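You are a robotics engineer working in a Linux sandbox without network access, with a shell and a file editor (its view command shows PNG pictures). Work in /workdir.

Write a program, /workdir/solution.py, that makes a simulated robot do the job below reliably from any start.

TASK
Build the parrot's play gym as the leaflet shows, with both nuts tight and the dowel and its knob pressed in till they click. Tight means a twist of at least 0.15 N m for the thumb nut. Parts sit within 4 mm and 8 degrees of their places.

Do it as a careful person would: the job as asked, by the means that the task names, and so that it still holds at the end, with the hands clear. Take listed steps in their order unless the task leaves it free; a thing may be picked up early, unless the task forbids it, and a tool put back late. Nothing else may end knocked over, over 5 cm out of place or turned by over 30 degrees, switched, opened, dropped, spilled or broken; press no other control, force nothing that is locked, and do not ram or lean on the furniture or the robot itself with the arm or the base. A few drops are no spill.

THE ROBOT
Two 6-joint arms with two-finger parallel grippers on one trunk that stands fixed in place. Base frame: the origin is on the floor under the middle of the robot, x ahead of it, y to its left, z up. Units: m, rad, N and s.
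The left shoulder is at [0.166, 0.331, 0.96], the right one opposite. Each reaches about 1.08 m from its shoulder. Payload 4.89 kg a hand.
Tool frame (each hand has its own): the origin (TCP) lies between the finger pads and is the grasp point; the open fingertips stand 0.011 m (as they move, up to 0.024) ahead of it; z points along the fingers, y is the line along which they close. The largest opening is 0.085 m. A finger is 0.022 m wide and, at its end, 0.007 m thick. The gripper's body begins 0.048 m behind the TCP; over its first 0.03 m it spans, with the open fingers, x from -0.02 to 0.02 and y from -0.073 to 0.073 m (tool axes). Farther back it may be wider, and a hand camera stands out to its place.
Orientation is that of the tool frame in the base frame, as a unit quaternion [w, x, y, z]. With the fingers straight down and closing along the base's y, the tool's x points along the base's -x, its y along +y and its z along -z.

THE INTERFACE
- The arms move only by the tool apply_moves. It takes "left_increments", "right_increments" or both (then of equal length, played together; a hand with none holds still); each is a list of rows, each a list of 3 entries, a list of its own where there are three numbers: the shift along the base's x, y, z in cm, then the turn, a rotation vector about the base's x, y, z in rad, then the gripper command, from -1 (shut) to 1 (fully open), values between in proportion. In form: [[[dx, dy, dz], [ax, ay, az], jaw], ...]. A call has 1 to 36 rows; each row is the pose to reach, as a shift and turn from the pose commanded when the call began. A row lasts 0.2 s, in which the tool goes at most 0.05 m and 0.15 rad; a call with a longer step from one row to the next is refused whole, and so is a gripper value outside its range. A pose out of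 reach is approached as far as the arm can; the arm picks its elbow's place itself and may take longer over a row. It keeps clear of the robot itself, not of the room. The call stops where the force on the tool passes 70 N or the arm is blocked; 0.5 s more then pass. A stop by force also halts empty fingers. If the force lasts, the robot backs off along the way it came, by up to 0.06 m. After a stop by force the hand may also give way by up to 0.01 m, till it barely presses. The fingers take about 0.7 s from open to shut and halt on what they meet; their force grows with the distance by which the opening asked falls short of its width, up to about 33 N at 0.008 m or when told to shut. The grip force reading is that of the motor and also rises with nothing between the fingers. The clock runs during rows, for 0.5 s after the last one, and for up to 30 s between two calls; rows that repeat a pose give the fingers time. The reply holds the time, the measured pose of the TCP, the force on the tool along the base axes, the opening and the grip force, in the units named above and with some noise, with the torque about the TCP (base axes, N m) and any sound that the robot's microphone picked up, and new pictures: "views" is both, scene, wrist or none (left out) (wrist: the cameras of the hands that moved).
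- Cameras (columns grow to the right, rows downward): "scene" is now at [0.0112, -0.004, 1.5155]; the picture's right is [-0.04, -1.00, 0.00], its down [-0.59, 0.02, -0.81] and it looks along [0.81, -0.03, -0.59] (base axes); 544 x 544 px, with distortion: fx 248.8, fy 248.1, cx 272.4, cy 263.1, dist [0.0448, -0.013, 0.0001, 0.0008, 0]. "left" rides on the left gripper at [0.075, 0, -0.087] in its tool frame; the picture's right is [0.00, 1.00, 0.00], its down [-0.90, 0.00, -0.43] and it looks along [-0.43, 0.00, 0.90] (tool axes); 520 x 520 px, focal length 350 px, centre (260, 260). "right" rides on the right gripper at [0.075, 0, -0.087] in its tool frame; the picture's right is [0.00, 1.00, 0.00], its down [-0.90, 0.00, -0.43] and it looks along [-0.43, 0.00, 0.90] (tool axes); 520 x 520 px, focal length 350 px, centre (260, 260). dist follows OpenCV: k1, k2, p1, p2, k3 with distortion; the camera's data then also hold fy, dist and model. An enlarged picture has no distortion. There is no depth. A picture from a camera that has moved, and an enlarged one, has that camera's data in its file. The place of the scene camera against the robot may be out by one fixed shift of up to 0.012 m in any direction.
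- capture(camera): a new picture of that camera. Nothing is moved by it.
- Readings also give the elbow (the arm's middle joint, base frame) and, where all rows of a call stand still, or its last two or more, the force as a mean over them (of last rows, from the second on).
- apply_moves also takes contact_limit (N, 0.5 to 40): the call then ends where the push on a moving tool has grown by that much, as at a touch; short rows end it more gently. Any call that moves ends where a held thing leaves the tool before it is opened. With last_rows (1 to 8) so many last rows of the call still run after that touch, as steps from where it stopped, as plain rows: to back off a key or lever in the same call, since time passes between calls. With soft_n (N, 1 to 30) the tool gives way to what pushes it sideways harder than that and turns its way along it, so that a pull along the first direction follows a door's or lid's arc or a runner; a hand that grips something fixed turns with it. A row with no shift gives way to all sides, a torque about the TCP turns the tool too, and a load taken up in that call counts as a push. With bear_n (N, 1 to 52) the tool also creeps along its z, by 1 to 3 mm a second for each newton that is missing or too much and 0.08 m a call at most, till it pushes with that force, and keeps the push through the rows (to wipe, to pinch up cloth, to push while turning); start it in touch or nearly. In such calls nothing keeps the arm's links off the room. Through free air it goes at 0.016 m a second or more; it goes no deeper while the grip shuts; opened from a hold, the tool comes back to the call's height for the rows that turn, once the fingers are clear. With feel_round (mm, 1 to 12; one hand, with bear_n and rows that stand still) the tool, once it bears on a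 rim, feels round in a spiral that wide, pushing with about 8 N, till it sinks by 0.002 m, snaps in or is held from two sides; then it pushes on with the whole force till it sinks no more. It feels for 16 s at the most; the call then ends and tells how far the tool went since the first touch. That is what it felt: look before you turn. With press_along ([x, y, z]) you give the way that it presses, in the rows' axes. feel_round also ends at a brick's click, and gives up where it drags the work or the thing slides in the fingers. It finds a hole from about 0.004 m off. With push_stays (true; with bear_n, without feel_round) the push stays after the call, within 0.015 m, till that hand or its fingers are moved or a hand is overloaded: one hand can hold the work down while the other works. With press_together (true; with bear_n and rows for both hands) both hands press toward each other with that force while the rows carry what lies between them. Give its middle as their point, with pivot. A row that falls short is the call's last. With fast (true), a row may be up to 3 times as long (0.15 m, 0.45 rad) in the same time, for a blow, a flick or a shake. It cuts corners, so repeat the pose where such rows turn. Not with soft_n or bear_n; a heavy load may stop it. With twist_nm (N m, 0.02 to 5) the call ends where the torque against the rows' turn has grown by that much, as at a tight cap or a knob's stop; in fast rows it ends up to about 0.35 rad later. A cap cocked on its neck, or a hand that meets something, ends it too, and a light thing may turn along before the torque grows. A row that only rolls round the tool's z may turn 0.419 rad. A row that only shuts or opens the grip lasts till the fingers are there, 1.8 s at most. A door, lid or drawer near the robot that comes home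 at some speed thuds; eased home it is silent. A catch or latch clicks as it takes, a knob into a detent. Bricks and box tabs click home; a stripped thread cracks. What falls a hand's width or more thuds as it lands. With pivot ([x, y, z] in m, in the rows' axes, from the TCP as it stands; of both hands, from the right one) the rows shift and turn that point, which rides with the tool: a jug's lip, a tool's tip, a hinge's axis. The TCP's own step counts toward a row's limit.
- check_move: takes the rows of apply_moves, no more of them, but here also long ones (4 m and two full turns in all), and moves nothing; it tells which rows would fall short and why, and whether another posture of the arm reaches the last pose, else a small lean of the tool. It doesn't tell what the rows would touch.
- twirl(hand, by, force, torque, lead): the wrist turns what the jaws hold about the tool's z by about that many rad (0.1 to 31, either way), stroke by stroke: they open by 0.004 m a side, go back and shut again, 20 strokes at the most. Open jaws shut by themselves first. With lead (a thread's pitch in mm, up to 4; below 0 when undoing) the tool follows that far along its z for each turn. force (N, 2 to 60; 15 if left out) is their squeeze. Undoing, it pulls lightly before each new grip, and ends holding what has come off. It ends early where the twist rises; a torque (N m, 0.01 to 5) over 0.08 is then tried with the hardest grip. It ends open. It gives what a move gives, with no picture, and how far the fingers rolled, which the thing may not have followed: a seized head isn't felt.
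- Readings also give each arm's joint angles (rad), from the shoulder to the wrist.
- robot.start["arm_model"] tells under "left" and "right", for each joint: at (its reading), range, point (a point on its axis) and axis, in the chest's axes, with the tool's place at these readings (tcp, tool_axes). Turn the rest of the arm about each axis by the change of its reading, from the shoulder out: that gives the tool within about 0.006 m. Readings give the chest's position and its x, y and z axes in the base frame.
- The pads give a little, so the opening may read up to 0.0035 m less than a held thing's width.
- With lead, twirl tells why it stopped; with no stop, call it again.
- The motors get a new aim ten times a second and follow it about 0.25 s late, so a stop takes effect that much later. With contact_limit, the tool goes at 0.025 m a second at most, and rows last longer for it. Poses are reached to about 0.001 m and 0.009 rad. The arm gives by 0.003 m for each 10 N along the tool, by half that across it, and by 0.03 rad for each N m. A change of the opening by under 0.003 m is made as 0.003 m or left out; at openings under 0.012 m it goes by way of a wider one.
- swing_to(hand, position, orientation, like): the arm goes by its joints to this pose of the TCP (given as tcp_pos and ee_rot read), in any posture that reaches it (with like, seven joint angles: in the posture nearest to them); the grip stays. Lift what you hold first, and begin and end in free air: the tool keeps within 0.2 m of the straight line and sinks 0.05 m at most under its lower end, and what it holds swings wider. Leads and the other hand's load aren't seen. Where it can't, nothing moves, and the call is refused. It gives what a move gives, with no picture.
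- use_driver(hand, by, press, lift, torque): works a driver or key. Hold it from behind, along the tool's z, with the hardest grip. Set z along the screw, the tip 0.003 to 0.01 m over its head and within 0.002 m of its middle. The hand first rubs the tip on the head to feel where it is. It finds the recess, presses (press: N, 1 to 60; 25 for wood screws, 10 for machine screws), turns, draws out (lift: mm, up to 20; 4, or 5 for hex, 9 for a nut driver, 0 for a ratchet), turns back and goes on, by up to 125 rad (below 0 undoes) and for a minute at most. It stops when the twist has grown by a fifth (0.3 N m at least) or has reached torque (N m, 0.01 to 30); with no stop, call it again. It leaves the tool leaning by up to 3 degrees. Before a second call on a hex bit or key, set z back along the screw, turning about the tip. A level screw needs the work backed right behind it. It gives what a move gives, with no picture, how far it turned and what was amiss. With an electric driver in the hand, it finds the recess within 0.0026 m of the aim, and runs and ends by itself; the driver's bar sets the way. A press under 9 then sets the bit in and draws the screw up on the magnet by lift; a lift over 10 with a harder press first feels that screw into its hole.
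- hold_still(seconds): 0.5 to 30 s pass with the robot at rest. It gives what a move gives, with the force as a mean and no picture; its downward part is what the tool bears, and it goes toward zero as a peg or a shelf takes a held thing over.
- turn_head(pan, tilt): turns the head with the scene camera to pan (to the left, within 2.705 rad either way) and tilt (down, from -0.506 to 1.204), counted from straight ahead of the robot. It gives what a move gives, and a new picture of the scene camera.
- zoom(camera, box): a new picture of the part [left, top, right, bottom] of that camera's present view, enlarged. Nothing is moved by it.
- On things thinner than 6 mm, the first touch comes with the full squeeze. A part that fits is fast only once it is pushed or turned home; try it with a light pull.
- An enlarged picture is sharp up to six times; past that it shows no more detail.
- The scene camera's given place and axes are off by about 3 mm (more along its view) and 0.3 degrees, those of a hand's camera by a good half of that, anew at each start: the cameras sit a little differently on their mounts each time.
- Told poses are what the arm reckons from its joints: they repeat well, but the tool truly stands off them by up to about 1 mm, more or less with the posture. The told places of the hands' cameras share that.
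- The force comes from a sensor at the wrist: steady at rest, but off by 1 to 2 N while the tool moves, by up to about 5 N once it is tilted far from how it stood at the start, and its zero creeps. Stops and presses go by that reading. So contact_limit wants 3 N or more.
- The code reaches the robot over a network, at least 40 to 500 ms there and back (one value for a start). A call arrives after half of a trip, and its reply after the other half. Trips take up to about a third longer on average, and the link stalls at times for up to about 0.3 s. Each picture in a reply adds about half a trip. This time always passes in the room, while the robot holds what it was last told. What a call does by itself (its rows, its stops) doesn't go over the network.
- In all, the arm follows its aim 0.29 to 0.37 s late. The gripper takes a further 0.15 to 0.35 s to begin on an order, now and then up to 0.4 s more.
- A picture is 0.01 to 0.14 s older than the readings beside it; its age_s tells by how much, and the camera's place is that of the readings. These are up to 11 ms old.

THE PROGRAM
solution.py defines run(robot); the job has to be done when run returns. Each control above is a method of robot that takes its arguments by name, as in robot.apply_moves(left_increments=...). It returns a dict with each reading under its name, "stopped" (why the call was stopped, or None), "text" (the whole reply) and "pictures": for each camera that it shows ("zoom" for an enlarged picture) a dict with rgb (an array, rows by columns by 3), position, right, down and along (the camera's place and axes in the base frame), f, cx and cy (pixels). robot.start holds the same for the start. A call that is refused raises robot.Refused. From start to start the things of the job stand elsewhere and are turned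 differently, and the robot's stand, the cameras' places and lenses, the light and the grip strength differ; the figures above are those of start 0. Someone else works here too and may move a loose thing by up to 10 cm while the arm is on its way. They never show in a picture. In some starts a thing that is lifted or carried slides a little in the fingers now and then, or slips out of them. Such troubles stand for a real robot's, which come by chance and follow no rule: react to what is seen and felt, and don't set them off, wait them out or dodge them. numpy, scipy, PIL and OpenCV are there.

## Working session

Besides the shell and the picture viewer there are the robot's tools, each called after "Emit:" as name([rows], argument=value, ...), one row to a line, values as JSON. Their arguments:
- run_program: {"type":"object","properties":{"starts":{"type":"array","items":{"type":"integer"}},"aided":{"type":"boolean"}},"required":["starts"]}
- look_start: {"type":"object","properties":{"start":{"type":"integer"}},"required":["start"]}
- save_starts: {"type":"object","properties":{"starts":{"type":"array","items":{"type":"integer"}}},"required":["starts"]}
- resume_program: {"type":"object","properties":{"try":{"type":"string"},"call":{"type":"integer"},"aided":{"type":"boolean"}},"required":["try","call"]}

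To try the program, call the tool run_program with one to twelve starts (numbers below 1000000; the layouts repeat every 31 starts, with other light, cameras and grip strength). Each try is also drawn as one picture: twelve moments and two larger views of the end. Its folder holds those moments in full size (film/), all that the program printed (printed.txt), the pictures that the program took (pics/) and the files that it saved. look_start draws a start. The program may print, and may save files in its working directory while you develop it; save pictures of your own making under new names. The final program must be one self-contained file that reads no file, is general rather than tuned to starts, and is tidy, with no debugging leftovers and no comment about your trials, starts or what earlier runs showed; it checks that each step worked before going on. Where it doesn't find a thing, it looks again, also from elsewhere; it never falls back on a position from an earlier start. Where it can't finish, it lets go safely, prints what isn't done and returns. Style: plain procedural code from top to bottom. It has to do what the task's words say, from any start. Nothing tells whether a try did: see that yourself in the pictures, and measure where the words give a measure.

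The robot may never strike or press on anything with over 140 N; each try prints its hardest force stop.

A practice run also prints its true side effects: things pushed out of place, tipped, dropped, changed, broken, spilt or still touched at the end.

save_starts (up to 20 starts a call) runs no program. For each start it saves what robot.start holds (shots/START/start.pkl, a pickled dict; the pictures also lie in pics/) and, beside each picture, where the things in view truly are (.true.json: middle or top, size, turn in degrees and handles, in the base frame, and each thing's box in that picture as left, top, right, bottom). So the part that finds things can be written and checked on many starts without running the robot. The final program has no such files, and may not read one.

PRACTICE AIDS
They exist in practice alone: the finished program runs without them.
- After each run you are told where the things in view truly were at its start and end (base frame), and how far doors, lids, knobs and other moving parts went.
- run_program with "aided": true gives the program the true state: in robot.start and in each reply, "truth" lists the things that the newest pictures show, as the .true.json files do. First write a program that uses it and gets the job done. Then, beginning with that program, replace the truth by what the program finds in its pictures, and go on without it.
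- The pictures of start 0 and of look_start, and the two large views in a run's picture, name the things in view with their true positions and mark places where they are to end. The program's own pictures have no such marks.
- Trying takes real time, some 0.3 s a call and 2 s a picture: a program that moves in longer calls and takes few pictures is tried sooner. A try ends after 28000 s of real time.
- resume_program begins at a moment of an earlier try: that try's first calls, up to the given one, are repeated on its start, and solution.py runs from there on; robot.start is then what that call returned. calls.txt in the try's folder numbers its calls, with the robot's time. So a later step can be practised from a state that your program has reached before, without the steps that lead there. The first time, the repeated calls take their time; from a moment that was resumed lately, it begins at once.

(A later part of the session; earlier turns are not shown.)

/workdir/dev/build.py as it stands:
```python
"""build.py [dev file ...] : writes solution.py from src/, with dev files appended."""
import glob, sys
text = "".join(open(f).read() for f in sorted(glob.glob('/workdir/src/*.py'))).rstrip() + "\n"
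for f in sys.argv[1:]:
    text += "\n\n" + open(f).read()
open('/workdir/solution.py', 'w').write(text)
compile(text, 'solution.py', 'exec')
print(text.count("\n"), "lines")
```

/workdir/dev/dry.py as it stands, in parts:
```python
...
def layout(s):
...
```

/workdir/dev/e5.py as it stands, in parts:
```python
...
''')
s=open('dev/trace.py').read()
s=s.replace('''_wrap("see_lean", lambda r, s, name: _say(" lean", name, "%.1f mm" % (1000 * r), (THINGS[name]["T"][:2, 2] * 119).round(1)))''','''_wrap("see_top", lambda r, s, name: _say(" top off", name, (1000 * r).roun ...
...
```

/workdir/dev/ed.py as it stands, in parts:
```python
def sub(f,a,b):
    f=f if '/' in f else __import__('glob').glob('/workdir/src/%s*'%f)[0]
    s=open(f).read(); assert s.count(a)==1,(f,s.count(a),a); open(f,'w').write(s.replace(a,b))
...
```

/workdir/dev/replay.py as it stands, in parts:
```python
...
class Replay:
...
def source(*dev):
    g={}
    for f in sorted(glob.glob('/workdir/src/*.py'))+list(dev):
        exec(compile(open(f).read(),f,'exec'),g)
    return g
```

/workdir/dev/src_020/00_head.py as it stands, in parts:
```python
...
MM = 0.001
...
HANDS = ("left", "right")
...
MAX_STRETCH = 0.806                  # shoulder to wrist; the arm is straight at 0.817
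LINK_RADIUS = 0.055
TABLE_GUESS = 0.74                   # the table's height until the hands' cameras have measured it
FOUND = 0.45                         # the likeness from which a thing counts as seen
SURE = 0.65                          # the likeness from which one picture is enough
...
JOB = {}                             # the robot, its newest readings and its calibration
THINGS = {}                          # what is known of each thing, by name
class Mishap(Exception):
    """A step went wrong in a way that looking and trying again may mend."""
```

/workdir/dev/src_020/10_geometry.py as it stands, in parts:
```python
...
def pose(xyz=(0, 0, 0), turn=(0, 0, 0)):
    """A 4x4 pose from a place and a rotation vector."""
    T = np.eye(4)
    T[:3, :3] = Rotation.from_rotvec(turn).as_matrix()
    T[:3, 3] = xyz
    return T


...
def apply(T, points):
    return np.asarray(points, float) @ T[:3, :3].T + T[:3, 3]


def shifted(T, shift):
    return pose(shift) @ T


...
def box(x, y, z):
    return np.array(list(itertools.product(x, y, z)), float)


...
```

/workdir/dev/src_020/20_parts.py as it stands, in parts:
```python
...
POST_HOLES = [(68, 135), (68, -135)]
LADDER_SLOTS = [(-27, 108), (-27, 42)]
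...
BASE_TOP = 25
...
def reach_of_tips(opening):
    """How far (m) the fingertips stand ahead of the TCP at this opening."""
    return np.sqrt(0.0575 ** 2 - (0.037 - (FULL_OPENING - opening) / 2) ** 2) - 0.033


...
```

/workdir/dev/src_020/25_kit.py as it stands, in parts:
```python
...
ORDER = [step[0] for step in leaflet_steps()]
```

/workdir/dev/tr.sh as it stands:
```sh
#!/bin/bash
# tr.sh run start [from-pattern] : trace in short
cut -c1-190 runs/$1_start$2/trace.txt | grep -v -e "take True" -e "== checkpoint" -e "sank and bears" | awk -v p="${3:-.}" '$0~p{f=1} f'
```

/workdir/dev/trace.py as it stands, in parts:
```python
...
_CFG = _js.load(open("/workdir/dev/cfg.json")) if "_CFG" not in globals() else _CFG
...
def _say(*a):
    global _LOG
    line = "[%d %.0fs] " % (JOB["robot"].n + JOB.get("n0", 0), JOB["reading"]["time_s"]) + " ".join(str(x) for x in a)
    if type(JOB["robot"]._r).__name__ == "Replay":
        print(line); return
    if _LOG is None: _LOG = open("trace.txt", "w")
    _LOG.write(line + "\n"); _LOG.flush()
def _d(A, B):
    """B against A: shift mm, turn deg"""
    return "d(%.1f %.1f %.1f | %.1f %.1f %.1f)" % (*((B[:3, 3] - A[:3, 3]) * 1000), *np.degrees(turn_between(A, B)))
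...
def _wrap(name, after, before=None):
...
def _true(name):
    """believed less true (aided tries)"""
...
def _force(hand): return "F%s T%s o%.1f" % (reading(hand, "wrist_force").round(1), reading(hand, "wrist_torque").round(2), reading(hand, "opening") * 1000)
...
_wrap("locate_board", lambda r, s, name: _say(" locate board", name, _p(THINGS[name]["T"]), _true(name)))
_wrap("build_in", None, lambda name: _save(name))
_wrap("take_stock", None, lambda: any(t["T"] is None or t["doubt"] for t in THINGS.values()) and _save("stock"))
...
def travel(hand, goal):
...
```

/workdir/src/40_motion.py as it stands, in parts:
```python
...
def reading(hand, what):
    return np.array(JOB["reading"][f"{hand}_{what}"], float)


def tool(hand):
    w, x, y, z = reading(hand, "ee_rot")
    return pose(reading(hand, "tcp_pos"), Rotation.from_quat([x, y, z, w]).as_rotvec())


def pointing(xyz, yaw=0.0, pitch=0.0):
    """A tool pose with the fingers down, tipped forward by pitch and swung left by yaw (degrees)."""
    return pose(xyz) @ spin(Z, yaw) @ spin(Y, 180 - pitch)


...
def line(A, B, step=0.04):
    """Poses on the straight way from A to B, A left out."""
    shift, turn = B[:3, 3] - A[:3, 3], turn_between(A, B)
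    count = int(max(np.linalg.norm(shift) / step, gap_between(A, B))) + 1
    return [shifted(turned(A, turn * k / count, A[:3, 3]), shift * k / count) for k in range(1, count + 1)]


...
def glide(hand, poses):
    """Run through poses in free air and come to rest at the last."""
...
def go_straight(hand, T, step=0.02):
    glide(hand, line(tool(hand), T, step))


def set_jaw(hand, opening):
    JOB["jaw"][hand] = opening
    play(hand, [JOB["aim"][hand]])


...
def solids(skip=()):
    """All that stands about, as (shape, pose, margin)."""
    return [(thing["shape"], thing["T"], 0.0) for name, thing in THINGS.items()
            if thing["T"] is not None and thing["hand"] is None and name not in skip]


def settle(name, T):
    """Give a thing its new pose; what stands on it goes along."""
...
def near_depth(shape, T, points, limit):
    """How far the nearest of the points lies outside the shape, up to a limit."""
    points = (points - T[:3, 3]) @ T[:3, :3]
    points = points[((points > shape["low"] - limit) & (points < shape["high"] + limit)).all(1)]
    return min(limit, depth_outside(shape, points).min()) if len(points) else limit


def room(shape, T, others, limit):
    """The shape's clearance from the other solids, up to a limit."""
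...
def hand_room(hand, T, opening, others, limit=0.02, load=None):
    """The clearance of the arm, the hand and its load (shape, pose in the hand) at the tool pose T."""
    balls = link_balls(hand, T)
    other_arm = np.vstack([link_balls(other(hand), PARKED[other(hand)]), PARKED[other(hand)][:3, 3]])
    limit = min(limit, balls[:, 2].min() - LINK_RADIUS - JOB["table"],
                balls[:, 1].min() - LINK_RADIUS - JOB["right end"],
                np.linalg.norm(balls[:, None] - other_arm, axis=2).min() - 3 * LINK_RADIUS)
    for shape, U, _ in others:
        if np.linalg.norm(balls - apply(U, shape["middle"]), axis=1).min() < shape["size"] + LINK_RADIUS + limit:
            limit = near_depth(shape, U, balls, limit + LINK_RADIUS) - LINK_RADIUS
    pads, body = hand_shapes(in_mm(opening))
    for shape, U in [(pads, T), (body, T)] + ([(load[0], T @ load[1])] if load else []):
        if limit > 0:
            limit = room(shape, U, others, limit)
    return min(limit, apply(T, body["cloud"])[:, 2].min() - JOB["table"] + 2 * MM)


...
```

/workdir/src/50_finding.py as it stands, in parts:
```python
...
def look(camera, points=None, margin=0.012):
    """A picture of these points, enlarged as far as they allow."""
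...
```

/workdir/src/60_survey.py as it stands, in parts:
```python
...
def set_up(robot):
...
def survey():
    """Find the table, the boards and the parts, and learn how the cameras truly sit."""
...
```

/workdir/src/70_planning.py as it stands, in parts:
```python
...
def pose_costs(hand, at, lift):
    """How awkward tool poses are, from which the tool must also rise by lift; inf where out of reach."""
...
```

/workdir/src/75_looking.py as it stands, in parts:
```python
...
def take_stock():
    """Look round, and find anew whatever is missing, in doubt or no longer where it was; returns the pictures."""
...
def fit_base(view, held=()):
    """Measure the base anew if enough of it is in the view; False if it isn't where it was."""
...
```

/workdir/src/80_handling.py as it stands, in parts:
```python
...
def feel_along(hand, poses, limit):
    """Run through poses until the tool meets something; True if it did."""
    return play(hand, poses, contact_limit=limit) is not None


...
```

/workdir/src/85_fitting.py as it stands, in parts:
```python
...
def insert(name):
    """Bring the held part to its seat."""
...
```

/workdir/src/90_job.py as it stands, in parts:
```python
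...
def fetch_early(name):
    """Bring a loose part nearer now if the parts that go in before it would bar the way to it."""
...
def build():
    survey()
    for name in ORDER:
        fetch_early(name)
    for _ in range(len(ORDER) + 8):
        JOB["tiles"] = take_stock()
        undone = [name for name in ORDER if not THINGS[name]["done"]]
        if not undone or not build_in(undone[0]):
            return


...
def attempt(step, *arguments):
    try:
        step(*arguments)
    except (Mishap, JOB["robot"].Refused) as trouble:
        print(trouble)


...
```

```bash
cd /workdir; cat src/75_looking.py; cat dev/t_steps.py dev/ed.py
```

```text
# ---------------------------------------------------------------- looking again

def sight(view, name):
    """Measure a thing anew about where it is believed to stand; False if it isn't there."""
    thing = THINGS[name]
    T, score = fit_near(name, thing["T"], view)
    if score < FOUND or farthest(thing["shape"], T, thing["T"]) > 0.004 and score < SURE:
        return False
    if thing["on"] == "rack":
        settle("rack", shifted(THINGS["rack"]["T"], (T - thing["T"])[:3, 3]))
    thing["T"] = T
    return True


def vantage(hand, points, suits):
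    """Tool poses from which the hand's camera has the points in sight, along a line that suits; best first."""
    others, found, target = solids(), [], (points.min(0) + points.max(0)) / 2
    distance = 0.2 + 0.7 * np.linalg.norm(points - target, axis=1).max()
    for yaw, pitch, farther in itertools.product(range(-180, 180, 30), (-45, -25, 0, 20, 45), (0, 0.1)):
        T = viewpoint(hand, target, distance + farther, yaw, pitch)
        view = lens(hand, T)
        cost = pose_costs(hand, T, 0.0) + abs(pitch + 25) / 25 + 10 * farther
        if cost < np.inf and suits(unit(target - view["T"][:3, 3])):
            found.append((cost + 12 * (1 - in_sight(view, points[::1 + len(points) // 40], others).mean()), T))
    return (T for _, T in sorted(found, key=lambda pair: pair[0])
            if hand_room(hand, T, FULL_OPENING, others, 0.025) >= 0.025)


def look_at(points, suits=np.any):
    """A hand's picture of some points, or None if neither hand can get one."""
    for hand in sorted(HANDS, key=lambda hand: (hand == "left") != (points[:, 1].mean() > 0)):
        for T in itertools.islice(vantage(hand, points, suits), 3) if held_by(hand) is None else ():
            park(other(hand))
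            if route(hand, T):
                travel(hand, T)
                return look(hand, points, 0.06)
    return None


def look_round():
    """The head's pictures of the table with both arms out of the way, marked where they differ from the kept ones."""
    for hand in HANDS:
        park(hand)
    tiles = list(table_tiles())
    for view, before in zip(tiles, JOB["tiles"]):
        change = np.log((blurred(view, 1)[0] + 6) / (blurred(before, 1)[0] + 6))
        changed = (np.abs(change - np.median(change, (0, 1))).max(2) > 0.09).astype(np.uint8)
        changed = cv2.morphologyEx(changed, cv2.MORPH_OPEN, np.ones((2, 2)))
        view["changed"] = cv2.morphologyEx(changed, cv2.MORPH_CLOSE, np.ones((13, 13))) > 0
    return tiles


def hidden_places(name):
    """Places on the table to search from above: first the last known one, then what the head can't see."""
    low, high = JOB["table outline"].min(0) + 0.05, JOB["table outline"].max(0) - 0.05
    spots = box(np.arange(low[0], min(high[0], 1.16), 0.02), np.arange(low[1], high[1], 0.02), [0])
    spots[:, 2] = level_under(spots) + 0.012
    others = solids([name])
    spots = spots[[all(near_depth(shape, T, spot[None], MM) > 0 for shape, T, _ in others) for spot in spots]]
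    worth = np.where(in_sight(lens("scene"), spots, others), 0.03, 1.0)
    if THINGS[name]["last"] is not None:
        worth *= 1 + 20 * np.exp(-np.linalg.norm(spots[:, :2] - THINGS[name]["last"][:2, 3], axis=1) / 0.08)
    near = np.linalg.norm(spots[:, None, :2] - spots[:, :2], axis=2) < 0.11
    for _ in range(14):
        best = (near @ worth).argmax()
        yield spots[near[best]]
        worth[near[best]] *= 0.01


def usual_places(name):
    """Where a lost part may be without lying loose: where it was, at its seat or in the rack."""
    thing = THINGS[name]
    if thing["last"] is None:
        return []
    period = KINDS[thing["kind"]]["rests"][0][1] if "dowel" in thing["mates"] else 0
    return ([thing["last"]] + [seat_pose(name, thing["stop"]) @ spin(Z, yaw) for yaw in np.arange(0, period or 1, 15)]
            + ([rack_pose(name)] if name in RACK_PLACES else []))


def confirm(name, guesses, first):
    """Check poses found in one view against a second view; the two together tell how high and how tipped it lies."""
    shape, others = THINGS[name]["shape"], solids([name])
    middle = apply(guesses[0], shape["middle"])
    ray = unit(middle - first["T"][:3, 3])
    second = look_at(apply(guesses[0], shape["skin"]), lambda sight_line: sight_line @ ray < 0.85)
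    if second is None:
        return None, 0.0

    def level_fit(guess):
        T, score = fit_near(name, guess, second)
        U, first_score = fit_near(name, T, first)
        allowed = 0.004 if first["camera"] == "scene" else 0.002
        return T, np.sqrt(score * first_score) + 0.07 - 40 * max(0.0, farthest(shape, T, U) - allowed)

    def free_fit(guess):
        T = refine(shape, guess, [first, second], MOVES, others, reaches=(5, 3, 2, 1.2, 0.7))[0]
        scores = [likeness(name, T, view, MOVES, [0.3 * MM] * 3 + [0.002] * 3)[1] for view in (first, second)]
        return T, np.sqrt(np.prod(scores)) * (apply(T, shape["cloud"])[:, 2].min() > JOB["table"] - 0.003)

    fits = [level_fit(T) for T in guesses]
    for T in guesses:
        length = T[:3, (shape["high"] - shape["low"]).argmax()]
        across = unit(np.cross(ray, length))
        tipped = [turned(turned(T, length * roll, middle), across * tip, middle)
                  for tip in np.arange(-0.7, 0.7, 0.005 / shape["size"]) for roll in (0, -0.35, 0.35)]
        shifts, spans = np.c_[[ray, length, across], np.zeros((3, 3))], (0.06, 0.2 * shape["size"], 0.003)
        fits += [free_fit(U) for U in search(shape, tipped, second, shifts, spans, 2 * MM, others, 4)]
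    return likeliest(fits)


def locate(name, tiles):
    """Search for a part in the head's pictures, then from above with the hands' cameras; False if it isn't found."""
    thing = THINGS[name]
    thing.update(last=thing["last"] if thing["T"] is None else thing["T"], T=None, on=None, done=False, doubt=False,
                 sought=True)
    middle = thing["shape"]["middle"]
    for views in itertools.chain([tiles], ([look_at(place)] for place in hidden_places(name))):
        finds = [(*fit, view) for view in views if view
                 for fit in find_in(view, name) + [likeness(name, T, view) for T in usual_places(name)]]
        finds = sorted((find for find in finds if find[1] > 0.5 * FOUND), key=lambda find: -find[1])
        for _ in range(3):
            if not finds:
                break
            best, _, view = finds[0]
            close = [np.linalg.norm(apply(T, middle) - apply(best, middle)) < 0.04 for T, _, _ in finds]
            T, score = confirm(name, [find[0] for find, near in zip(finds, close) if near and find[2] is view][:3], view)
            if score > FOUND + 0.1:
                racked = name in RACK_PLACES and lean(T) < 5 and np.linalg.norm((T - rack_pose(name))[:3, 3]) < 0.008
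                thing.update(T=T, sought=False, on="rack" if racked else "base" if over_seat(name, T) else None)
                return True
            finds = [find for find, near in zip(finds, close) if not near]
    return False


def locate_board(name):
    """Find the base or the rack again, with all that stands on it, within a shove of where it was."""
    board = THINGS[name]
    riders = [part for part in ORDER if THINGS[part]["on"] == name and not THINGS[part]["hand"]]
    shape = loaded(name, {part: inverse(board["T"]) @ THINGS[part]["T"] for part in riders})
    view, others = look("scene", apply(board["T"], shape["cloud"]), 0.12), solids([name, *riders])
    shoves = np.arange(-0.1, 0.11, 0.05)
    guesses = [shifted(board["T"] @ spin(Z, yaw), shove) for yaw in range(-35, 36, 7) for shove in box(shoves, shoves, [0])]
    starts = search(shape, guesses, view, FLAT_MOVES, (0.026, 0.026, shape["size"] / 16), 3 * MM, others, 8)
    T, share = likeliest([refine(shape, T, [view], FLAT_MOVES, others, reaches=(5, 3, 2, 1.2, 0.7))[:2] for T in starts])
    if share < 0.5 and (riders or name == "base"):
        raise Mishap(f"the {name} is not to be seen")
    if share >= 0.5 and farthest(shape, T, board["T"]) > 0.005:
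        settle(name, T)
    board["doubt"] = False


def has_moved(name, tiles):
    """Whether the head's pictures have changed where the thing stood, and no longer show it there."""
    thing = THINGS[name]
    view, pixels = max(((view, outline(thing["shape"], thing["T"], view, solids([name]))["pixels"]) for view in tiles),
                       key=lambda pair: len(pair[1]))
    if len(pixels) < 15 or view["changed"][tuple(pixels.astype(int).T[::-1])].mean() < 0.3:
        return False
    T, score = fit_near(name, thing["T"], view)
    return score < (SURE if name in BOARDS else FOUND) or farthest(thing["shape"], T, thing["T"]) > 0.008


def knocked_out(name, tiles):
    """Whether a part that was built in is plainly seen lying elsewhere."""
    if THINGS[name]["kind"] not in ("rung", "cup") or not has_moved(name, tiles):
        return False
    T, score = likeliest([fit for view in tiles for fit in find_in(view, name)])
    return score > SURE and np.linalg.norm((T - THINGS[name]["T"])[:2, 3]) > 0.04


def take_stock():
    """Look round, and find anew whatever is missing, in doubt or no longer where it was; returns the pictures."""
    tiles = look_round()
    for name in BOARDS:
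        if THINGS[name]["doubt"] or has_moved(name, tiles):
            locate_board(name)
    for name in ORDER:
        thing = THINGS[name]
        if thing["done"]:
            thing["doubt"] = knocked_out(name, tiles)
        elif thing["T"] is not None and not (thing["hand"] or thing["on"] or thing["doubt"]):
            thing["doubt"] = has_moved(name, tiles)
    for name in ORDER:
        if THINGS[name]["doubt"] or THINGS[name]["T"] is None and not THINGS[name]["sought"]:
            locate(name, tiles)
    return tiles


# ---------------------------------------------------------------- measuring at the seat

def fit_in_hand(view, name):
    """See how the part sits between the pads: as it was taken, slid down, or swung round as well."""
    thing, others = THINGS[name], solids()
    shape, start, closing = thing["shape"], view["tool"] @ thing["in_hand"], view["tool"][:3, 1]
    up = unit(Z - closing * closing[2])
    moves = np.kron(np.eye(2), [np.cross(closing, up), up, closing])[[0, 1, 5, 2, 3, 4]]

    def best_fit(guesses, trust, doubt):
        fits = [(start, 0.0)]
        for T, share, count in (refine(shape, guess, [view], moves, others, trust) for guess in guesses):
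            shift = apply(T @ inverse(thing["in_hand"]), 0 * Z) - view["tool"][:3, 3]
            aside, rise = np.linalg.norm(shift - up * (shift @ up)), max(0.0, shift @ up)
            fits.append((T, share * count / (count + 5) - doubt - 20 * aside - 50 * rise))
        return likeliest(fits)

    near = [start] + search(shape, [start], view, moves[[0, 3]], (0.003, 0.0015), 0.5 * MM, others)
    lowered = [shifted(start, -up * drop) for drop in np.arange(0.002, 0.032, 0.0025)]
    fits = [best_fit(near, (1.2 * MM, 0.2 * MM, 0.003, 0.7 * MM, 0.003, 0.003), 0.0),
            best_fit(lowered, (0.5 * MM, 2 * MM, 0.002, 0.7 * MM, 0.003, 0.003), 0.06)]
    if likeliest(fits)[1] < 0.6:
        swung = [turned(T, closing * angle, view["tool"][:3, 3])
                 for T in [start] + lowered[1::3] for angle in np.radians(np.arange(-45, 46, 3))]
        fits.append(best_fit(search(shape, swung, view, moves[:2], (0.006, 0.004), MM, others, 8),
                             (4 * MM, 4 * MM, 0.05, 0.7 * MM, 0.02, 0.02), 0.15))
    T = likeliest(fits)[0]
    thing.update(T=T, in_hand=inverse(view["tool"]) @ T)


def fit_base(view, held=()):
    """Measure the base anew if enough of it is in the view; False if it isn't where it was."""
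    base, others = THINGS["base"], solids(["base"]) + list(held)
    starts = [base["T"]] + search(base["shape"], [base["T"]], view, FLAT_MOVES, (0.009, 0.009, 0.004), 1.5 * MM, others)
    fits = [refine(base["shape"], T, [view], FLAT_MOVES, others, (3 * MM, 3 * MM, 0.01), (4, 2.5, 1.5, 0.8, 0.5))
            for T in starts]
    T, share, count = max(fits, key=lambda fit: fit[1] + 0.05 * (fit is fits[0]))
    if count >= 60 and share > 0.5:
        settle("base", T)
    base["doubt"] = count >= 60 and share <= 0.5
    return not base["doubt"]


def fit_mate(view, name, held=(), span=0.0):
    """Measure how a built-in part stands and leans across the line of sight; its middle may be a span off."""
    thing, others = THINGS[name], solids([name]) + list(held)
    shape, foot = thing["shape"], thing["T"][:3, 3]
    across = unit(np.cross(Z, foot - view["T"][:3, 3]))
    axis = np.cross(across, Z)
    moves = np.array([[*np.cross(foot - apply(thing["T"], shape["middle"]), axis), *axis], [*across, 0, 0, 0]])
    starts = [turned(thing["T"], axis * off / shape["size"], foot) for off in np.arange(-span, span + 0.1 * MM, MM)]
    T, share, count = max((refine(shape, T, [view], moves, others, (0.008, 0.6 * MM), (3, 1.5, 1, 0.7, 0.5)) for T in starts),
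                          key=lambda fit: fit[1] - 5 * farthest(shape, fit[0], thing["T"]))
    if count >= 20 and share > 0.35:
        thing["T"] = T


def see_top(name):
    """Measure the leaning dowel from two sides, or its knob from above; returns how far the top stands off its place."""
    thing = THINGS[name]
    points, top = apply(thing["T"], thing["shape"]["skin"]), thing["shape"]["high"] * Z
    if name == "dowel":
        views = [look_at(points, lambda ray: abs(ray @ way) < 0.3 and ray[2] > -0.8) for way in (Y, X)]
        for view in filter(None, views * 2):
            fit_base(view)
            fit_mate(view, name, span=0.004)
    else:
        view = look_at(points, lambda ray: ray[2] < -0.9)
        if view and fit_base(view):
            sight(view, name)
    return (apply(thing["T"], top) - apply(THINGS["base"]["T"] @ thing["seat"], top)) * [1, 1, 0]


def over_seat(name, T):
    """Whether the part, at this pose, is at its seat or on the way into it."""
    offset = (T - seat_pose(name))[:3, 3]
    return lean(T) < 10 and np.linalg.norm(offset[:2]) < 0.005 and offset[2] < THINGS[name]["entry"] + 0.004


def inspect(view, name):
    """Measure how a part sits at its seat; True if it is home, False if it is askew or isn't there."""
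    thing = THINGS[name]
    fit_base(view)
    seat, trust = seat_pose(name), (0.7 * MM, 0.7 * MM, 2 * MM, 0.02, 0.02, 0.03)
    fits = [likeness(name, shifted(seat, Z * height), view, MOVES, trust)
            for height in np.arange(0, thing["entry"] + 0.006, 0.003)]
    T, score = max(fits, key=lambda fit: fit[1] + 0.05 * (fit is fits[0]))
    if score < FOUND:
        thing.update(last=seat, T=None, on=None)
        return False
    home = abs(T[2, 3] - seat[2, 3]) < 2.8 * MM and np.linalg.norm(turn_between(T, seat)) < np.radians(6)
    thing.update(T=seat if home else T, on="base")
    return home


_run0, _build_in0 = run, build_in
def set_up(robot): _set_up0(robot)
_GROUPS = [ORDER[:5], ORDER[5:11], ORDER[11:18], ORDER[18:19], ORDER[19:]]
def build_in(name):
    if name == _CFG.get("until"): return False
    if name in _CFG.get("skip", []):
        ORDER.remove(name); return True
    if _build_in0(name): return True
    _say("GAVE UP", name); _save(name); print("gave up", name)
    if not _CFG.get("drop"): return False
    if THINGS[name]["hand"]: put_aside(name)
    group = next(g for g in _GROUPS if name in g)
    for n in group[group.index(name):]:
        if n in ORDER: ORDER.remove(n)
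    return True
def run(robot):
    try:
        _run0(_Rec(robot))
    except Exception:
        print(_tb.format_exc()[-600:])
def sub(f,a,b):
    f=f if '/' in f else __import__('glob').glob('/workdir/src/%s*'%f)[0]
    s=open(f).read(); assert s.count(a)==1,(f,s.count(a),a); open(f,'w').write(s.replace(a,b))
def redef(f,name,text):
    """replace the top-level function"""
    import re
    f=f if '/' in f else __import__('glob').glob('/workdir/src/%s*'%f)[0]
    s=open(f).read(); m=re.search(r'^def %s\(.*?(?=^(?:def |@|# ---|[A-Z_]+ =)|\Z)'%name,s,re.S|re.M); assert m,name
    open(f,'w').write(s[:m.start()]+(text.strip('\n')+'\n\n\n' if text.strip() else '')+s[m.end():])
```

```bash
cd /workdir; cp -r src dev/src_022; python - <<'E'
import sys; sys.path.insert(0,'dev')
from ed import *
s=open('src/80_handling.py').read().rstrip('\n')+'''


def remoteness(T):
    """How far the farther post stands from the shoulder on its side, with the base at the pose T."""
    holes = apply(T, np.c_[POST_HOLES, (0, 0)] * MM)
    return np.hypot(holes[:, 0] - 0.06, np.abs(holes[:, 1]) - 0.42).max()


def nearer_by(others):
    """A shift of the base, clear of the other solids, that brings its seats within easier reach; or None."""
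    shape, start = THINGS["base"]["shape"], THINGS["base"]["T"]
    spare = room(shape, start, others, 0.02) - 2 * MM
    shifts = [shift for shift in box(np.arange(-0.1, 0, 0.01), np.arange(-0.08, 0.09, 0.02), [0])
              if remoteness(shifted(start, shift)) < remoteness(start) - 0.015]
    shifts.sort(key=lambda shift: max(remoteness(shifted(start, shift)), EASY_REACH) + 0.2 * np.linalg.norm(shift))
    return next((shift for shift in shifts
                 if all(room(shape, T, others, spare) >= spare for T in line(start, shifted(start, shift), 0.008))), None)


def on_strip(pitch, opening):
    """The tool pose with a fingertip in each of the base's two slots."""
    tips = np.array([*np.mean(LADDER_SLOTS, 0), BASE_TOP - 5.5 + 11 * np.sin(np.radians(pitch))]) * MM
    return THINGS["base"]["T"] @ pointing(tips, 0, pitch) @ pose(-Z * reach_of_tips(opening))


def draw_base_near():
    """If the base stands too far off, slide it nearer by the strip between its empty slots."""
    base, width, opening = THINGS["base"], 0.0535, 0.059
    riders = [name for name in ORDER if THINGS[name]["on"] == "base"]
    if remoteness(base["T"]) < LONG_REACH or any(THINGS[name]["kind"] == "side" for name in riders):
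        return
    others = solids(["base", *riders])
    shift = nearer_by(others)
    holds = [] if shift is None else [
        (pose_costs(hand, on_strip(pitch, opening), 0.04), hand, pitch) for hand in HANDS for pitch in range(0, 40, 5)
        if all(hand_room(hand, shifted(on_strip(pitch, opening), shift * part), opening, others, 0.005) >= 0.005
               for part in (0, 0.25, 0.5, 0.75, 1))]
    if not holds or min(holds)[0] == np.inf:
        return
    _, hand, pitch = min(holds)
    JOB["jaw"][hand] = opening
    travel(hand, shifted(on_strip(pitch, opening), Z * 0.04))
    if not fit_base(look(hand)):
        raise Mishap("the base is not where it was")
    at = on_strip(pitch, opening)
    glide(hand, line(tool(hand), shifted(at, Z * 0.012), 0.01) + [shifted(at, Z * 0.012)])
    feel_along(hand, line(tool(hand), at, 0.002) + [at], 5)
    set_jaw(hand, 0.0)
    if abs(reading(hand, "opening") - width) < 0.004:
        at = tool(hand)
        feel_along(hand, line(at, shifted(at, shift), 0.004) + [shifted(at, shift)], 25)
        settle("base", shifted(base["T"], (tool(hand) - at)[:3, 3] * [1, 1, 0]))
    set_jaw(hand, opening)
    go_straight(hand, shifted(tool(hand), Z * 0.04), 0.01)
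    fit_base(look(hand))


'''
open('src/80_handling.py','w').write(s)
sub('00','LINK_RADIUS = 0.055\n','LINK_RADIUS = 0.055\nEASY_REACH, LONG_REACH = 0.92, 0.965   # from a shoulder to the farther post\n')
sub('90','''    survey()
    for name in ORDER:
        fetch_early(name)
    for _ in range(len(ORDER) + 8):
        JOB["tiles"] = take_stock()
''','''    survey()
    attempt(draw_base_near)
    for name in ORDER:
        fetch_early(name)
    for _ in range(len(ORDER) + 8):
        JOB["tiles"] = take_stock()
        attempt(draw_base_near)
''')
sub('dev/trace.py','_wrap("build_in", None','''_wrap("draw_base_near", lambda r, s: s is not THINGS["base"]["T"] and _say(" drawn near", _d(s, THINGS["base"]["T"]), _true("base"), "%.3f" % remoteness(THINGS["base"]["T"])), lambda: THINGS["base"]["T"])
_wrap("feel_along", lambda r, s, hand, poses, limit: limit == 25 and _say(" drag", r, _force(hand)))
_wrap("build_in", None''')
E
cat > dev/a.py <<'E'
import sys; sys.path.insert(0,'dev')
from dry import *
for s in range(20):
    layout(s); b=THINGS['base']['T']; sh=nearer_by(solids(['base']))
    print(s,'%.3f'%remoteness(b),sh, sh is not None and '%.3f'%remoteness(shifted(b,sh)))
E
OMP_NUM_THREADS=1 python dev/a.py
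```

```text
0 0.966 [-0.05  0.    0.  ] 0.920
1 0.925 None False
2 0.961 [-0.04  0.02  0.  ] 0.916
3 0.968 None False
4 0.968 [-0.02  0.    0.  ] 0.950
5 0.887 None False
6 0.909 [-0.02  0.    0.  ] 0.890
7 0.951 [-0.01 -0.02  0.  ] 0.935
8 0.947 [-0.02 -0.02  0.  ] 0.922
9 0.986 [-0.05 -0.02  0.  ] 0.932
10 0.908 None False
11 0.938 [-0.02  0.    0.  ] 0.920
12 0.958 None False
13 0.943 None False
14 0.962 None False
15 0.926 [-0.01 -0.02  0.  ] 0.909
16 0.928 [-0.01  0.02  0.  ] 0.912
17 0.948 None False
18 0.918 [-0.02  0.    0.  ] 0.898
19 0.960 [-0.03 -0.02  0.  ] 0.925
```

```bash
cd /workdir; cat >> dev/t_steps.py <<'E'
globals().update(_CFG.get("set", {}))
E
echo '{"until": "right post", "set": {"EASY_REACH": 0.86}}' > dev/cfg.json; python dev/build.py dev/rec.py dev/trace.py dev/t_steps.py
```

```text
2453 lines
```

Emit:
run_program(starts=[9,0], aided=true)

```text
start 9: the program ran to its end; ended at 113 s after 38 calls; force stops 0; side effects: none; picture: runs/023_start9/film.png
truly, at the start (base frame, m): play gym base middle [0.904, 0.083, 0.752], turned -89.0 degrees; perch post middle [0.869, 0.503, 0.841], turned -92.0 degrees; perch post middle [0.944, 0.5, 0.841], turned -92.0 degrees; long perch middle [0.717, 0.104, 0.749], turned -91.0 degrees; ladder side middle [0.901, 0.446, 0.814], turned -92.0 degrees; ladder side middle [0.899, 0.392, 0.814], turned -92.0 degrees; red rung middle [0.7, 0.321, 0.749], turned -11.0 degrees; yellow rung middle [0.674, 0.439, 0.749], turned 150.0 degrees; green rung middle [0.763, 0.413, 0.749], turned -80.0 degrees; blue rung middle [0.71, 0.596, 0.749], turned 125.0 degrees; blue chew block middle [0.637, 0.103, 0.749], turned 164.0 degrees; orange chew wheel middle [0.805, -0.237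, 0.748], turned 91.0 degrees; purple chew block middle [0.762, -0.313, 0.749], turned -133.0 degrees; yellow chew wheel middle [0.979, -0.162, 0.748], turned -151.0 degrees; red chew block middle [0.658, -0.024, 0.749], turned -141.0 degrees; feed cup middle [1.074, -0.173, 0.758], turned -14.0 degrees
truly, at the end (base frame, m): play gym base middle [0.904, 0.083, 0.752], turned -89.0 degrees; perch post middle [0.869, 0.503, 0.841], turned -92.0 degrees; perch post middle [0.944, 0.5, 0.841], turned -92.0 degrees; long perch middle [0.717, 0.104, 0.749], turned -91.0 degrees; ladder side middle [0.901, 0.446, 0.814], turned -92.0 degrees; ladder side middle [0.899, 0.392, 0.814], turned -92.0 degrees; red rung middle [0.7, 0.321, 0.749], turned -11.0 degrees; yellow rung middle [0.674, 0.439, 0.749], turned 150.0 degrees; green rung middle [0.763, 0.413, 0.749], turned -80.0 degrees; blue rung middle [0.71, 0.596, 0.749], turned 125.0 degrees; blue chew block middle [0.637, 0.103, 0.749], turned 164.0 degrees; orange chew wheel middle [0.805, -0.237, 0.748], turned 91.0 degrees; purple chew block middle [0.762, -0.313, 0.749], turned -133.0 degrees; yellow chew wheel middle [0.979, -0.162, 0.748], turned -151.0 degrees; red chew block middle [0.658, -0.024, 0.749], turned -141.0 degrees; feed cup middle [1.074, -0.173, 0.758], turned -14.0 degrees
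Not built in: right post, left post, perch, left nut, right nut, left ladder side, right ladder side, red rung, yellow rung, green rung, blue rung, dowel, blue block, orange wheel, purple hexagon, yellow wheel, red block, green knob, back cup, front cup

start 0: the program ran to its end; ended at 160 s after 48 calls; force stops 0; side effects: none; picture: runs/023_start0/film.png
truly, at the start (base frame, m): play gym base middle [0.889, 0.073, 0.752], turned -90.0 degrees; perch post middle [0.86, 0.479, 0.841], turned -94.0 degrees; perch post middle [0.934, 0.474, 0.841], turned -94.0 degrees; long perch middle [0.67, 0.01, 0.749], turned -84.0 degrees; ladder side middle [0.891, 0.421, 0.814], turned -94.0 degrees; ladder side middle [0.887, 0.367, 0.814], turned -94.0 degrees; red rung middle [0.671, 0.272, 0.749], turned -95.0 degrees; yellow rung middle [0.738, 0.44, 0.749], turned -31.0 degrees; green rung middle [0.765, 0.314, 0.749], turned -103.0 degrees; blue rung middle [1.026, 0.389, 0.749], turned -122.0 degrees; blue chew block middle [0.764, -0.171, 0.749], turned 35.0 degrees; orange chew wheel middle [0.96, -0.388, 0.748], turned -40.0 degrees; purple chew block middle [0.873, -0.13, 0.749], turned -68.0 degrees; yellow chew wheel middle [0.692, -0.246, 0.748], turned -127.0 degrees; red chew block middle [0.694, -0.418, 0.749], turned -127.0 degrees; feed cup middle [0.845, -0.255, 0.758], turned 152.0 degrees
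truly, at the end (base frame, m): play gym base middle [0.814, 0.073, 0.752], turned -89.0 degrees; perch post middle [0.86, 0.479, 0.841], turned -94.0 degrees; perch post middle [0.934, 0.474, 0.841], turned -94.0 degrees; long perch middle [0.67, 0.01, 0.749], turned -84.0 degrees; ladder side middle [0.891, 0.421, 0.814], turned -94.0 degrees; ladder side middle [0.887, 0.367, 0.814], turned -94.0 degrees; red rung middle [0.671, 0.272, 0.749], turned -95.0 degrees; yellow rung middle [0.738, 0.44, 0.749], turned -31.0 degrees; green rung middle [0.765, 0.314, 0.749], turned -103.0 degrees; blue rung middle [1.026, 0.389, 0.749], turned -122.0 degrees; blue chew block middle [0.764, -0.171, 0.749], turned 35.0 degrees; orange chew wheel middle [0.96, -0.388, 0.748], turned -40.0 degrees; purple chew block middle [0.873, -0.13, 0.749], turned -68.0 degrees; yellow chew wheel middle [0.692, -0.246, 0.748], turned -127.0 degrees; red chew block middle [0.694, -0.418, 0.749], turned -127.0 degrees; feed cup middle [0.845, -0.255, 0.758], turned 152.0 degrees
Not built in: right post, left post, perch, left nut, right nut, left ladder side, right ladder side, red rung, yellow rung, green rung, blue rung, dowel, blue block, orange wheel, purple hexagon, yellow wheel, red block, green knob, back cup, front cup
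```

```bash
cd /workdir; dev/tr.sh 023 0; echo; dev/tr.sh 023 9; cat runs/023_start9/calls.txt | tail -16 | cut -c1-150
```

```text
[25 66s] cameras True ERR(-0.4 -0.4 0.8 t0)
[35 100s]  confirm left ['(1026 388 750 y148 l0)'] -> (1026 387 750 y148 l0) 1.04 flat ['1.04']
[35 100s]  locate blue rung True (1026 387 750 y148 l0) None ERR(0.3 -1.5 0.8 t0)
[41 120s]  drag False F[ 0.4  3.1 -1.5] T[-0.27  0.11  0.16] o53.6
[44 124s]  base True d(4.6 0.3 0.0 | 0.0 0.0 0.8) ERR(-0.1 -0.5 0.8 t0)
[44 124s]  drawn near d(-74.7 -0.1 0.0 | 0.0 0.0 0.8) ERR(-0.1 -0.5 0.8 t0) 0.899
[48 159s]  stock

[25 65s] cameras True ERR(-0.3 0.6 0.4 t0)
[32 84s]  confirm scene ['(902 -229 758 y1 l0)'] -> (901 -229 758 y4 l2) 0.87 flat ['0.86']
[32 84s]  locate back cup True (901 -229 758 y4 l2) None ERR(-173.0 -55.8 0.1 t0)
[34 89s]  confirm scene ['(1085 -175 758 y-0 l0)'] -> (1074 -172 759 y0 l2) 0.76 flat ['0.53']
[34 89s]  locate front cup True (1074 -172 759 y0 l2) None ERR(-0.3 0.8 1.2 t0)
[38 112s]  stock
23 60.5 s capture
24 65.4 s apply_moves
25 65.6 s zoom
26 66.3 s zoom
27 68.9 s zoom
28 70.5 s zoom
29 70.8 s zoom
30 71.1 s zoom
31 84.5 s apply_moves
32 84.8 s zoom
33 89.4 s apply_moves
34 89.6 s zoom
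35 112.1 s apply_moves
36 112.3 s zoom
37 112.6 s zoom
38 112.9 s zoom
```

```bash
cd /workdir; ls runs/023_start9/ck runs/023_start0/ck; cat dev/x.py; cat dev/replay.py
```

```text
import sys; sys.path.insert(0,'dev')
from replay import *
def env(ck,*dev):
    g={'_CFG':{}}
    for f in sorted(glob.glob('/workdir/src/*.py'))+['dev/rec.py','dev/trace.py',*dev]: exec(compile(open(f).read(),f,'exec'),g)
    things,job,n=pickle.load(open(ck,'rb'))
    folder=ck.split('/ck/')[0]; it=load(folder)
    for t in things.values():
        if t['kind'] in g['shapes'](): t['shape']=g['shapes']()[t['kind']]
    g['THINGS'].update(things); g['JOB'].update(job)
    g['JOB']['reading']=next(r for a,k,r in it[n::-1] if isinstance(r,dict) and 'left_tcp_pos' in r)
    g['JOB']['robot']=g['_Rec'](Replay(folder,n+1)); g['JOB']['n0']=job.get('n0',0)+n
    g['it']=it
    return g
def overlay(g,view,items,box=None,k=3,others=()):
    im=cv2.resize(view['rgb'][...,::-1].copy(),None,fx=k,fy=k,interpolation=cv2.INTER_CUBIC)
    for (shape,T),col in zip(items,[(255,0,255),(0,255,255),(255,255,0),(0,0,255)]*5):
        for p in g['outline'](shape,T,view,others)['pixels']: cv2.circle(im,tuple(np.round((p*k+(k-1)/2)*16).astype(int)),14,col,-1,cv2.LINE_AA,4)
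    if view['camera']!='scene': im=im[::-1,::-1]
    if box: x,y,w,h=box; im=im[y*k:(y+h)*k,x*k:(x+w)*k]
    return im.copy()
def view_of(g,n,n0=0):
    it=g['it']; i=n-n0
    g['JOB']['reading']=next(r for a,k,r in it[i::-1] if isinstance(r,dict) and 'left_tcp_pos' in r)
    return g['as_view'](it[i][1]['camera'],list(dec(it[i][2])['pictures'].values())[0])
import pickle, sys, cv2, numpy as np, glob
class Refused(Exception): pass
class End(BaseException): pass
def load(folder):
    items=[]
    with open(folder+'/log.pkl','rb') as f:
        while True:
            try: items.append(pickle.load(f))
            except Exception: break
    return items
def dec(r):
    if isinstance(r,dict) and r.get('pictures'):
        r=dict(r,pictures={c:dict(p,rgb=cv2.imdecode(np.frombuffer(p['rgb'],np.uint8),1)) for c,p in r['pictures'].items()})
    return r
class Replay:
    offline=True; Refused=Refused
    def __init__(self,folder,first=1):
        self.items=load(folder); self.start=dec(self.items[0][2]); self.i=first
    def __getattr__(self,action):
        def f(**k):
            if self.i>=len(self.items): raise End('log ended')
            a,kk,r=self.items[self.i]
            if a!=action: raise End(f'diverged at {self.i}: {a} vs {action}')
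            self.i+=1
            if isinstance(r,str): raise Refused(r)
            return dec(r)
        return f
def source(*dev):
    g={}
    for f in sorted(glob.glob('/workdir/src/*.py'))+list(dev):
        exec(compile(open(f).read(),f,'exec'),g)
    return gls: cannot access 'runs/023_start9/ck': No such file or directory
ls: cannot access 'runs/023_start0/ck': No such file or directory
```

```bash
cd /workdir; cat > dev/a.py <<'E'
import sys; sys.path.insert(0,'dev')
from replay import *
g=source(); globals().update(g)
set_up(Replay('runs/023_start9')); survey()
for n,t in THINGS.items():
    if t['T'] is not None and t['T'][0,3]<0.83: print(n,t['T'][:3,3].round(3))
b=THINGS['base']; print(remoteness(b['T']), room(b['shape'],b['T'],solids(['base']),0.02), nearer_by(solids(['base'])))
E
OMP_NUM_THREADS=1 python dev/a.py
```

```text
perch [0.715 0.104 0.74 ]
left nut [0.653 0.178 0.74 ]
right nut [ 0.777 -0.112  0.74 ]
red rung [0.697 0.321 0.749]
yellow rung [0.671 0.439 0.749]
green rung [0.763 0.414 0.749]
blue rung [0.707 0.595 0.749]
blue block [0.635 0.103 0.74 ]
orange wheel [ 0.805 -0.237  0.74 ]
purple hexagon [ 0.761 -0.313  0.74 ]
red block [ 0.657 -0.024  0.74 ]
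green knob [ 0.654 -0.212  0.74 ]
0.986344047515023 0.02 [-5.00000000e-02  1.38777878e-17  0.00000000e+00]
```

```bash
cd /workdir; cat >> dev/a.py <<'E'
others=solids(['base'])
for e in (0.92,0.86):
  g['EASY_REACH']=e; shift=nearer_by(others); print(shift)
  for hand in HANDS:
    for pitch in range(0,40,5):
        T=on_strip(pitch,0.059)
        print(hand,pitch,pose_costs(hand,T,0.04).round(2),[round(1000*hand_room(hand,shifted(T,shift*p),0.059,others,0.005),1) for p in (0,.25,.5,.75,1)] if shift is not None else None)
E
OMP_NUM_THREADS=1 python dev/a.py | tail -34; cat runs/023_start9/printed.txt
```

```text
[-5.00000000e-02  1.38777878e-17  0.00000000e+00]
left 0 0.03 [5.0, 5.0, 5.0, 5.0, 5.0]
left 5 0.04 [5.0, 5.0, 5.0, 5.0, 5.0]
left 10 0.07 [5.0, 5.0, 5.0, 5.0, 5.0]
left 15 0.12 [5.0, 5.0, 5.0, 5.0, 5.0]
left 20 0.19 [5.0, 5.0, 5.0, 5.0, 5.0]
left 25 0.28 [5.0, 5.0, 5.0, 5.0, 5.0]
left 30 0.39 [5.0, 5.0, 5.0, 5.0, 5.0]
left 35 0.52 [5.0, 5.0, 5.0, 5.0, 5.0]
right 0 inf [5.0, 5.0, 5.0, 5.0, 5.0]
right 5 inf [5.0, 5.0, 5.0, 5.0, 5.0]
right 10 inf [5.0, 5.0, 5.0, 5.0, 5.0]
right 15 inf [5.0, 5.0, 5.0, 5.0, 5.0]
right 20 inf [5.0, 5.0, 5.0, 5.0, 5.0]
right 25 inf [5.0, 5.0, 5.0, 5.0, 5.0]
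right 30 0.94 [5.0, 5.0, 5.0, 5.0, 5.0]
right 35 0.79 [5.0, 5.0, 5.0, 5.0, 5.0]
[-5.00000000e-02  1.38777878e-17  0.00000000e+00]
left 0 0.03 [5.0, 5.0, 5.0, 5.0, 5.0]
left 5 0.04 [5.0, 5.0, 5.0, 5.0, 5.0]
left 10 0.07 [5.0, 5.0, 5.0, 5.0, 5.0]
left 15 0.12 [5.0, 5.0, 5.0, 5.0, 5.0]
left 20 0.19 [5.0, 5.0, 5.0, 5.0, 5.0]
left 25 0.28 [5.0, 5.0, 5.0, 5.0, 5.0]
left 30 0.39 [5.0, 5.0, 5.0, 5.0, 5.0]
left 35 0.52 [5.0, 5.0, 5.0, 5.0, 5.0]
right 0 inf [5.0, 5.0, 5.0, 5.0, 5.0]
right 5 inf [5.0, 5.0, 5.0, 5.0, 5.0]
right 10 inf [5.0, 5.0, 5.0, 5.0, 5.0]
right 15 inf [5.0, 5.0, 5.0, 5.0, 5.0]
right 20 inf [5.0, 5.0, 5.0, 5.0, 5.0]
right 25 inf [5.0, 5.0, 5.0, 5.0, 5.0]
right 30 0.94 [5.0, 5.0, 5.0, 5.0, 5.0]
right 35 0.79 [5.0, 5.0, 5.0, 5.0, 5.0]
Not built in: right post, left post, perch, left nut, right nut, left ladder side, right ladder side, red rung, yellow rung, green rung, blue rung, dowel, blue block, orange wheel, purple hexagon, yellow wheel, red block, green knob, back cup, front cup
```

```bash
cd /workdir; cat > dev/a.py <<'E'
import sys; sys.path.insert(0,'dev')
from replay import *
g=source(); globals().update(g)
set_up(Replay('runs/023_start9')); survey()
b=THINGS['base']; others=solids(['base'])
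for e in (0.92,0.86):
    g['EASY_REACH']=e; print(nearer_by(others))
for s in np.arange(0,0.07,0.005): print(round(s,3), room(b['shape'],shifted(b['T'],[-s,0,0]),others,0.02), [n for n,t in THINGS.items() if n!='base' and t['T'] is not None and room(b['shape'],shifted(b['T'],[-s,0,0]),[(t['shape'],t['T'],0)],0.02)<0.02])
try: draw_base_near()
except End as e: print(e)
E
OMP_NUM_THREADS=1 python dev/a.py; head -c 600 runs/023_start9/printed.txt; ls runs/023_start9; diff <(sed -n '/^def draw_base_near/,/^# ----/p' solution.py) <(sed -n '/^def draw_base_near/,$p' src/80_handling.py)
```

```text
[-5.00000000e-02  1.38777878e-17  0.00000000e+00]
[-5.00000000e-02  1.38777878e-17  0.00000000e+00]
0.0 0.02 []
0.005 0.02 []
0.01 0.02 []
0.015 0.02 []
0.02 0.02 []
0.025 0.02 []
0.03 0.02 []
0.035 0.02 []
0.04 0.02 []
0.045 0.02 []
0.05 0.02 []
0.055 0.017585915954749703 ['perch']
0.06 0.012590000980760019 ['perch']
0.065 0.0076013038119852605 ['perch']
0.07 0.002605966939560408 ['perch']
Not built in: right post, left post, perch, left nut, right nut, left ladder side, right ladder side, red rung, yellow rung, green rung, blue rung, dowel, blue block, orange wheel, purple hexagon, yellow wheel, red block, green knob, back cup, front cup
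calls.txt
film
film.png
log.pkl
pics
printed.txt
solution.py
trace.txt
33d32
< # ---------------------------------------------------------------- building in
```

```bash
cd /workdir; python - <<'E'
print({x:((x+0.055)-0.055<x) for x in (0.004,0.04,0.025,0.01,0.0012,0.007,0.005,0.002,0.02)})
import sys; sys.path.insert(0,'dev')
from ed import *
sub('40','limit = near_depth(shape, U, balls, limit + LINK_RADIUS) - LINK_RADIUS','limit = min(limit, near_depth(shape, U, balls, limit + 2 * LINK_RADIUS) - LINK_RADIUS)')
E
OMP_NUM_THREADS=1 python dev/a.py | tail -1; dev/tr.sh 022 9 | sed -n 40,75p
```

```text
{0.004: True, 0.04: False, 0.025: False, 0.01: False, 0.0012: True, 0.007: True, 0.005: True, 0.002: False, 0.02: True}
diverged at 36: zoom vs apply_moves
[147 353s]  in hand 0.89 0.82 d(1.2 0.1 0.7 | 0.0 -0.0 -0.1) ERR(-0.6 0.1 0.1 t1)
[149 356s]  in hand 0.92 0.86 d(-0.0 0.3 -0.0 | -0.0 -0.0 -0.0) ERR(-0.4 0.2 -0.6 t1)
[151 358s]  in hand 0.93 0.87 d(0.0 -0.0 0.0 | -0.0 -0.0 0.0) ERR(-0.4 0.2 -0.6 t0)
[153 360s]  in hand 0.94 0.87 d(0.0 0.0 -0.0 | -0.0 0.0 0.0) ERR(-0.4 0.2 -0.6 t0)
[153 360s] MISHAP in line_up the perch cannot be lined up
[157 366s]  stock
[159 372s]  in hand 0.93 0.88 d(0.0 -0.0 0.0 | -0.0 -0.0 0.0) ERR(-0.8 0.2 -0.7 t0)
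[161 375s]  in hand 0.93 0.87 d(0.0 0.0 -0.0 | 0.0 0.0 0.0) ERR(-0.6 0.3 -0.7 t0)
[163 377s]  in hand 0.94 0.88 d(0.0 -0.0 -0.0 | 0.0 0.0 0.0) ERR(-0.2 0.3 0.1 t0)
[165 379s]  in hand 0.94 0.88 d(0.0 0.0 -0.0 | 0.0 0.0 0.0) ERR(-0.2 0.3 -0.9 t0)
[165 379s] MISHAP in line_up the perch cannot be lined up
[169 385s]  stock
[169 385s] plan SHIFT perch left c1.3 t37 a62 undr s0.753 -> t37 a62 undr s0.753 STAGE(890.5 56.4 764.7 y96.6 l0.0) grip [-7. 65. 19.] (0s)
[171 391s]  in hand 0.90 0.85 d(0.2 0.0 -0.0 | -0.0 -0.0 -0.0) ERR(-0.3 0.4 -0.5 t0)
[173 394s]  in hand 0.91 0.84 d(-0.0 0.0 0.0 | -0.0 -0.0 0.0) ERR(-0.3 0.4 0.1 t0)
[174 398s]  lower short 0.7 dF [0.3 0.5 1. ] stopped
[176 401s] plan perch left c3.4 t37 a62 undr s0.753 -> t37 a-28 undr s0.771  grip [-7. 65. 20.] (0s)
[178 403s]  sight perch True d(0.5 -0.5 0.0 | 0.0 0.0 0.3) ERR(0.0 -0.1 -0.3 t0)
[184 416s]  in hand 0.86 0.79 d(1.0 0.1 0.6 | 0.1 0.0 -0.2) ERR(-0.8 0.7 -0.3 t0)
[186 419s]  in hand 0.91 0.85 d(0.0 0.1 -0.0 | -0.0 -0.0 -0.1) ERR(-0.7 0.8 -0.1 t0)
[187 424s]  lower short 0.6 dF [0.7 0.1 1.2] stopped
[190 428s]  inspect perch True 0.90 (rival 0.25) d(-0.5 -0.5 -0.6 | -0.1 0.2 -0.1) ERR(0.9 1.5 -0.3 t0)
[194 433s]  stock
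[194 433s] plan left nut left c4.8 t30 a-14 undr s0.410 -> t30 a-8 undr s0.770  grip [-8.  2. 29.] (0s)
[196 439s]  sight left nut True d(2.2 0.6 0.0 | 0.0 0.0 0.0) true?
[202 451s]  in hand 0.78 0.39 d(1.1 1.0 -0.0 | 0.0 0.0 -0.0) true?
[204 454s]  in hand 0.81 0.75 d(-0.0 -0.1 -0.0 | -0.0 0.0 -0.0) true?
[205 457s]  lower short 6.1 dF [-0.4 -1.1  1.2] stopped
[324 738s]   twist drop 0.24
[324 738s]  tight True after 119 calls F[-0.4  0.1 -1.4] T[-0.02 -0.19  0.01] o36.7 short 0.0
[327 741s]  inspect left nut True 0.91 (rival 0.38) d(0.1 0.2 0.3 | 0.1 0.1 -0.0) true?
[331 746s]  stock
[331 746s] plan right nut right c7.2 t50 a20 undr s0.514 -> t50 a37 undr s0.782  grip [-11.  -7.  29.] (0s)
[333 752s]  sight right nut True d(2.7 1.5 0.0 | 0.0 0.0 0.0) true?
[339 764s]  in hand 0.75 0.83 d(-0.0 0.0 -0.5 | -0.0 -0.0 0.0) true?
[339 764s]  base True d(0.1 1.2 0.0 | 0.0 0.0 -0.0) ERR(-0.4 1.4 0.2 t0)
```

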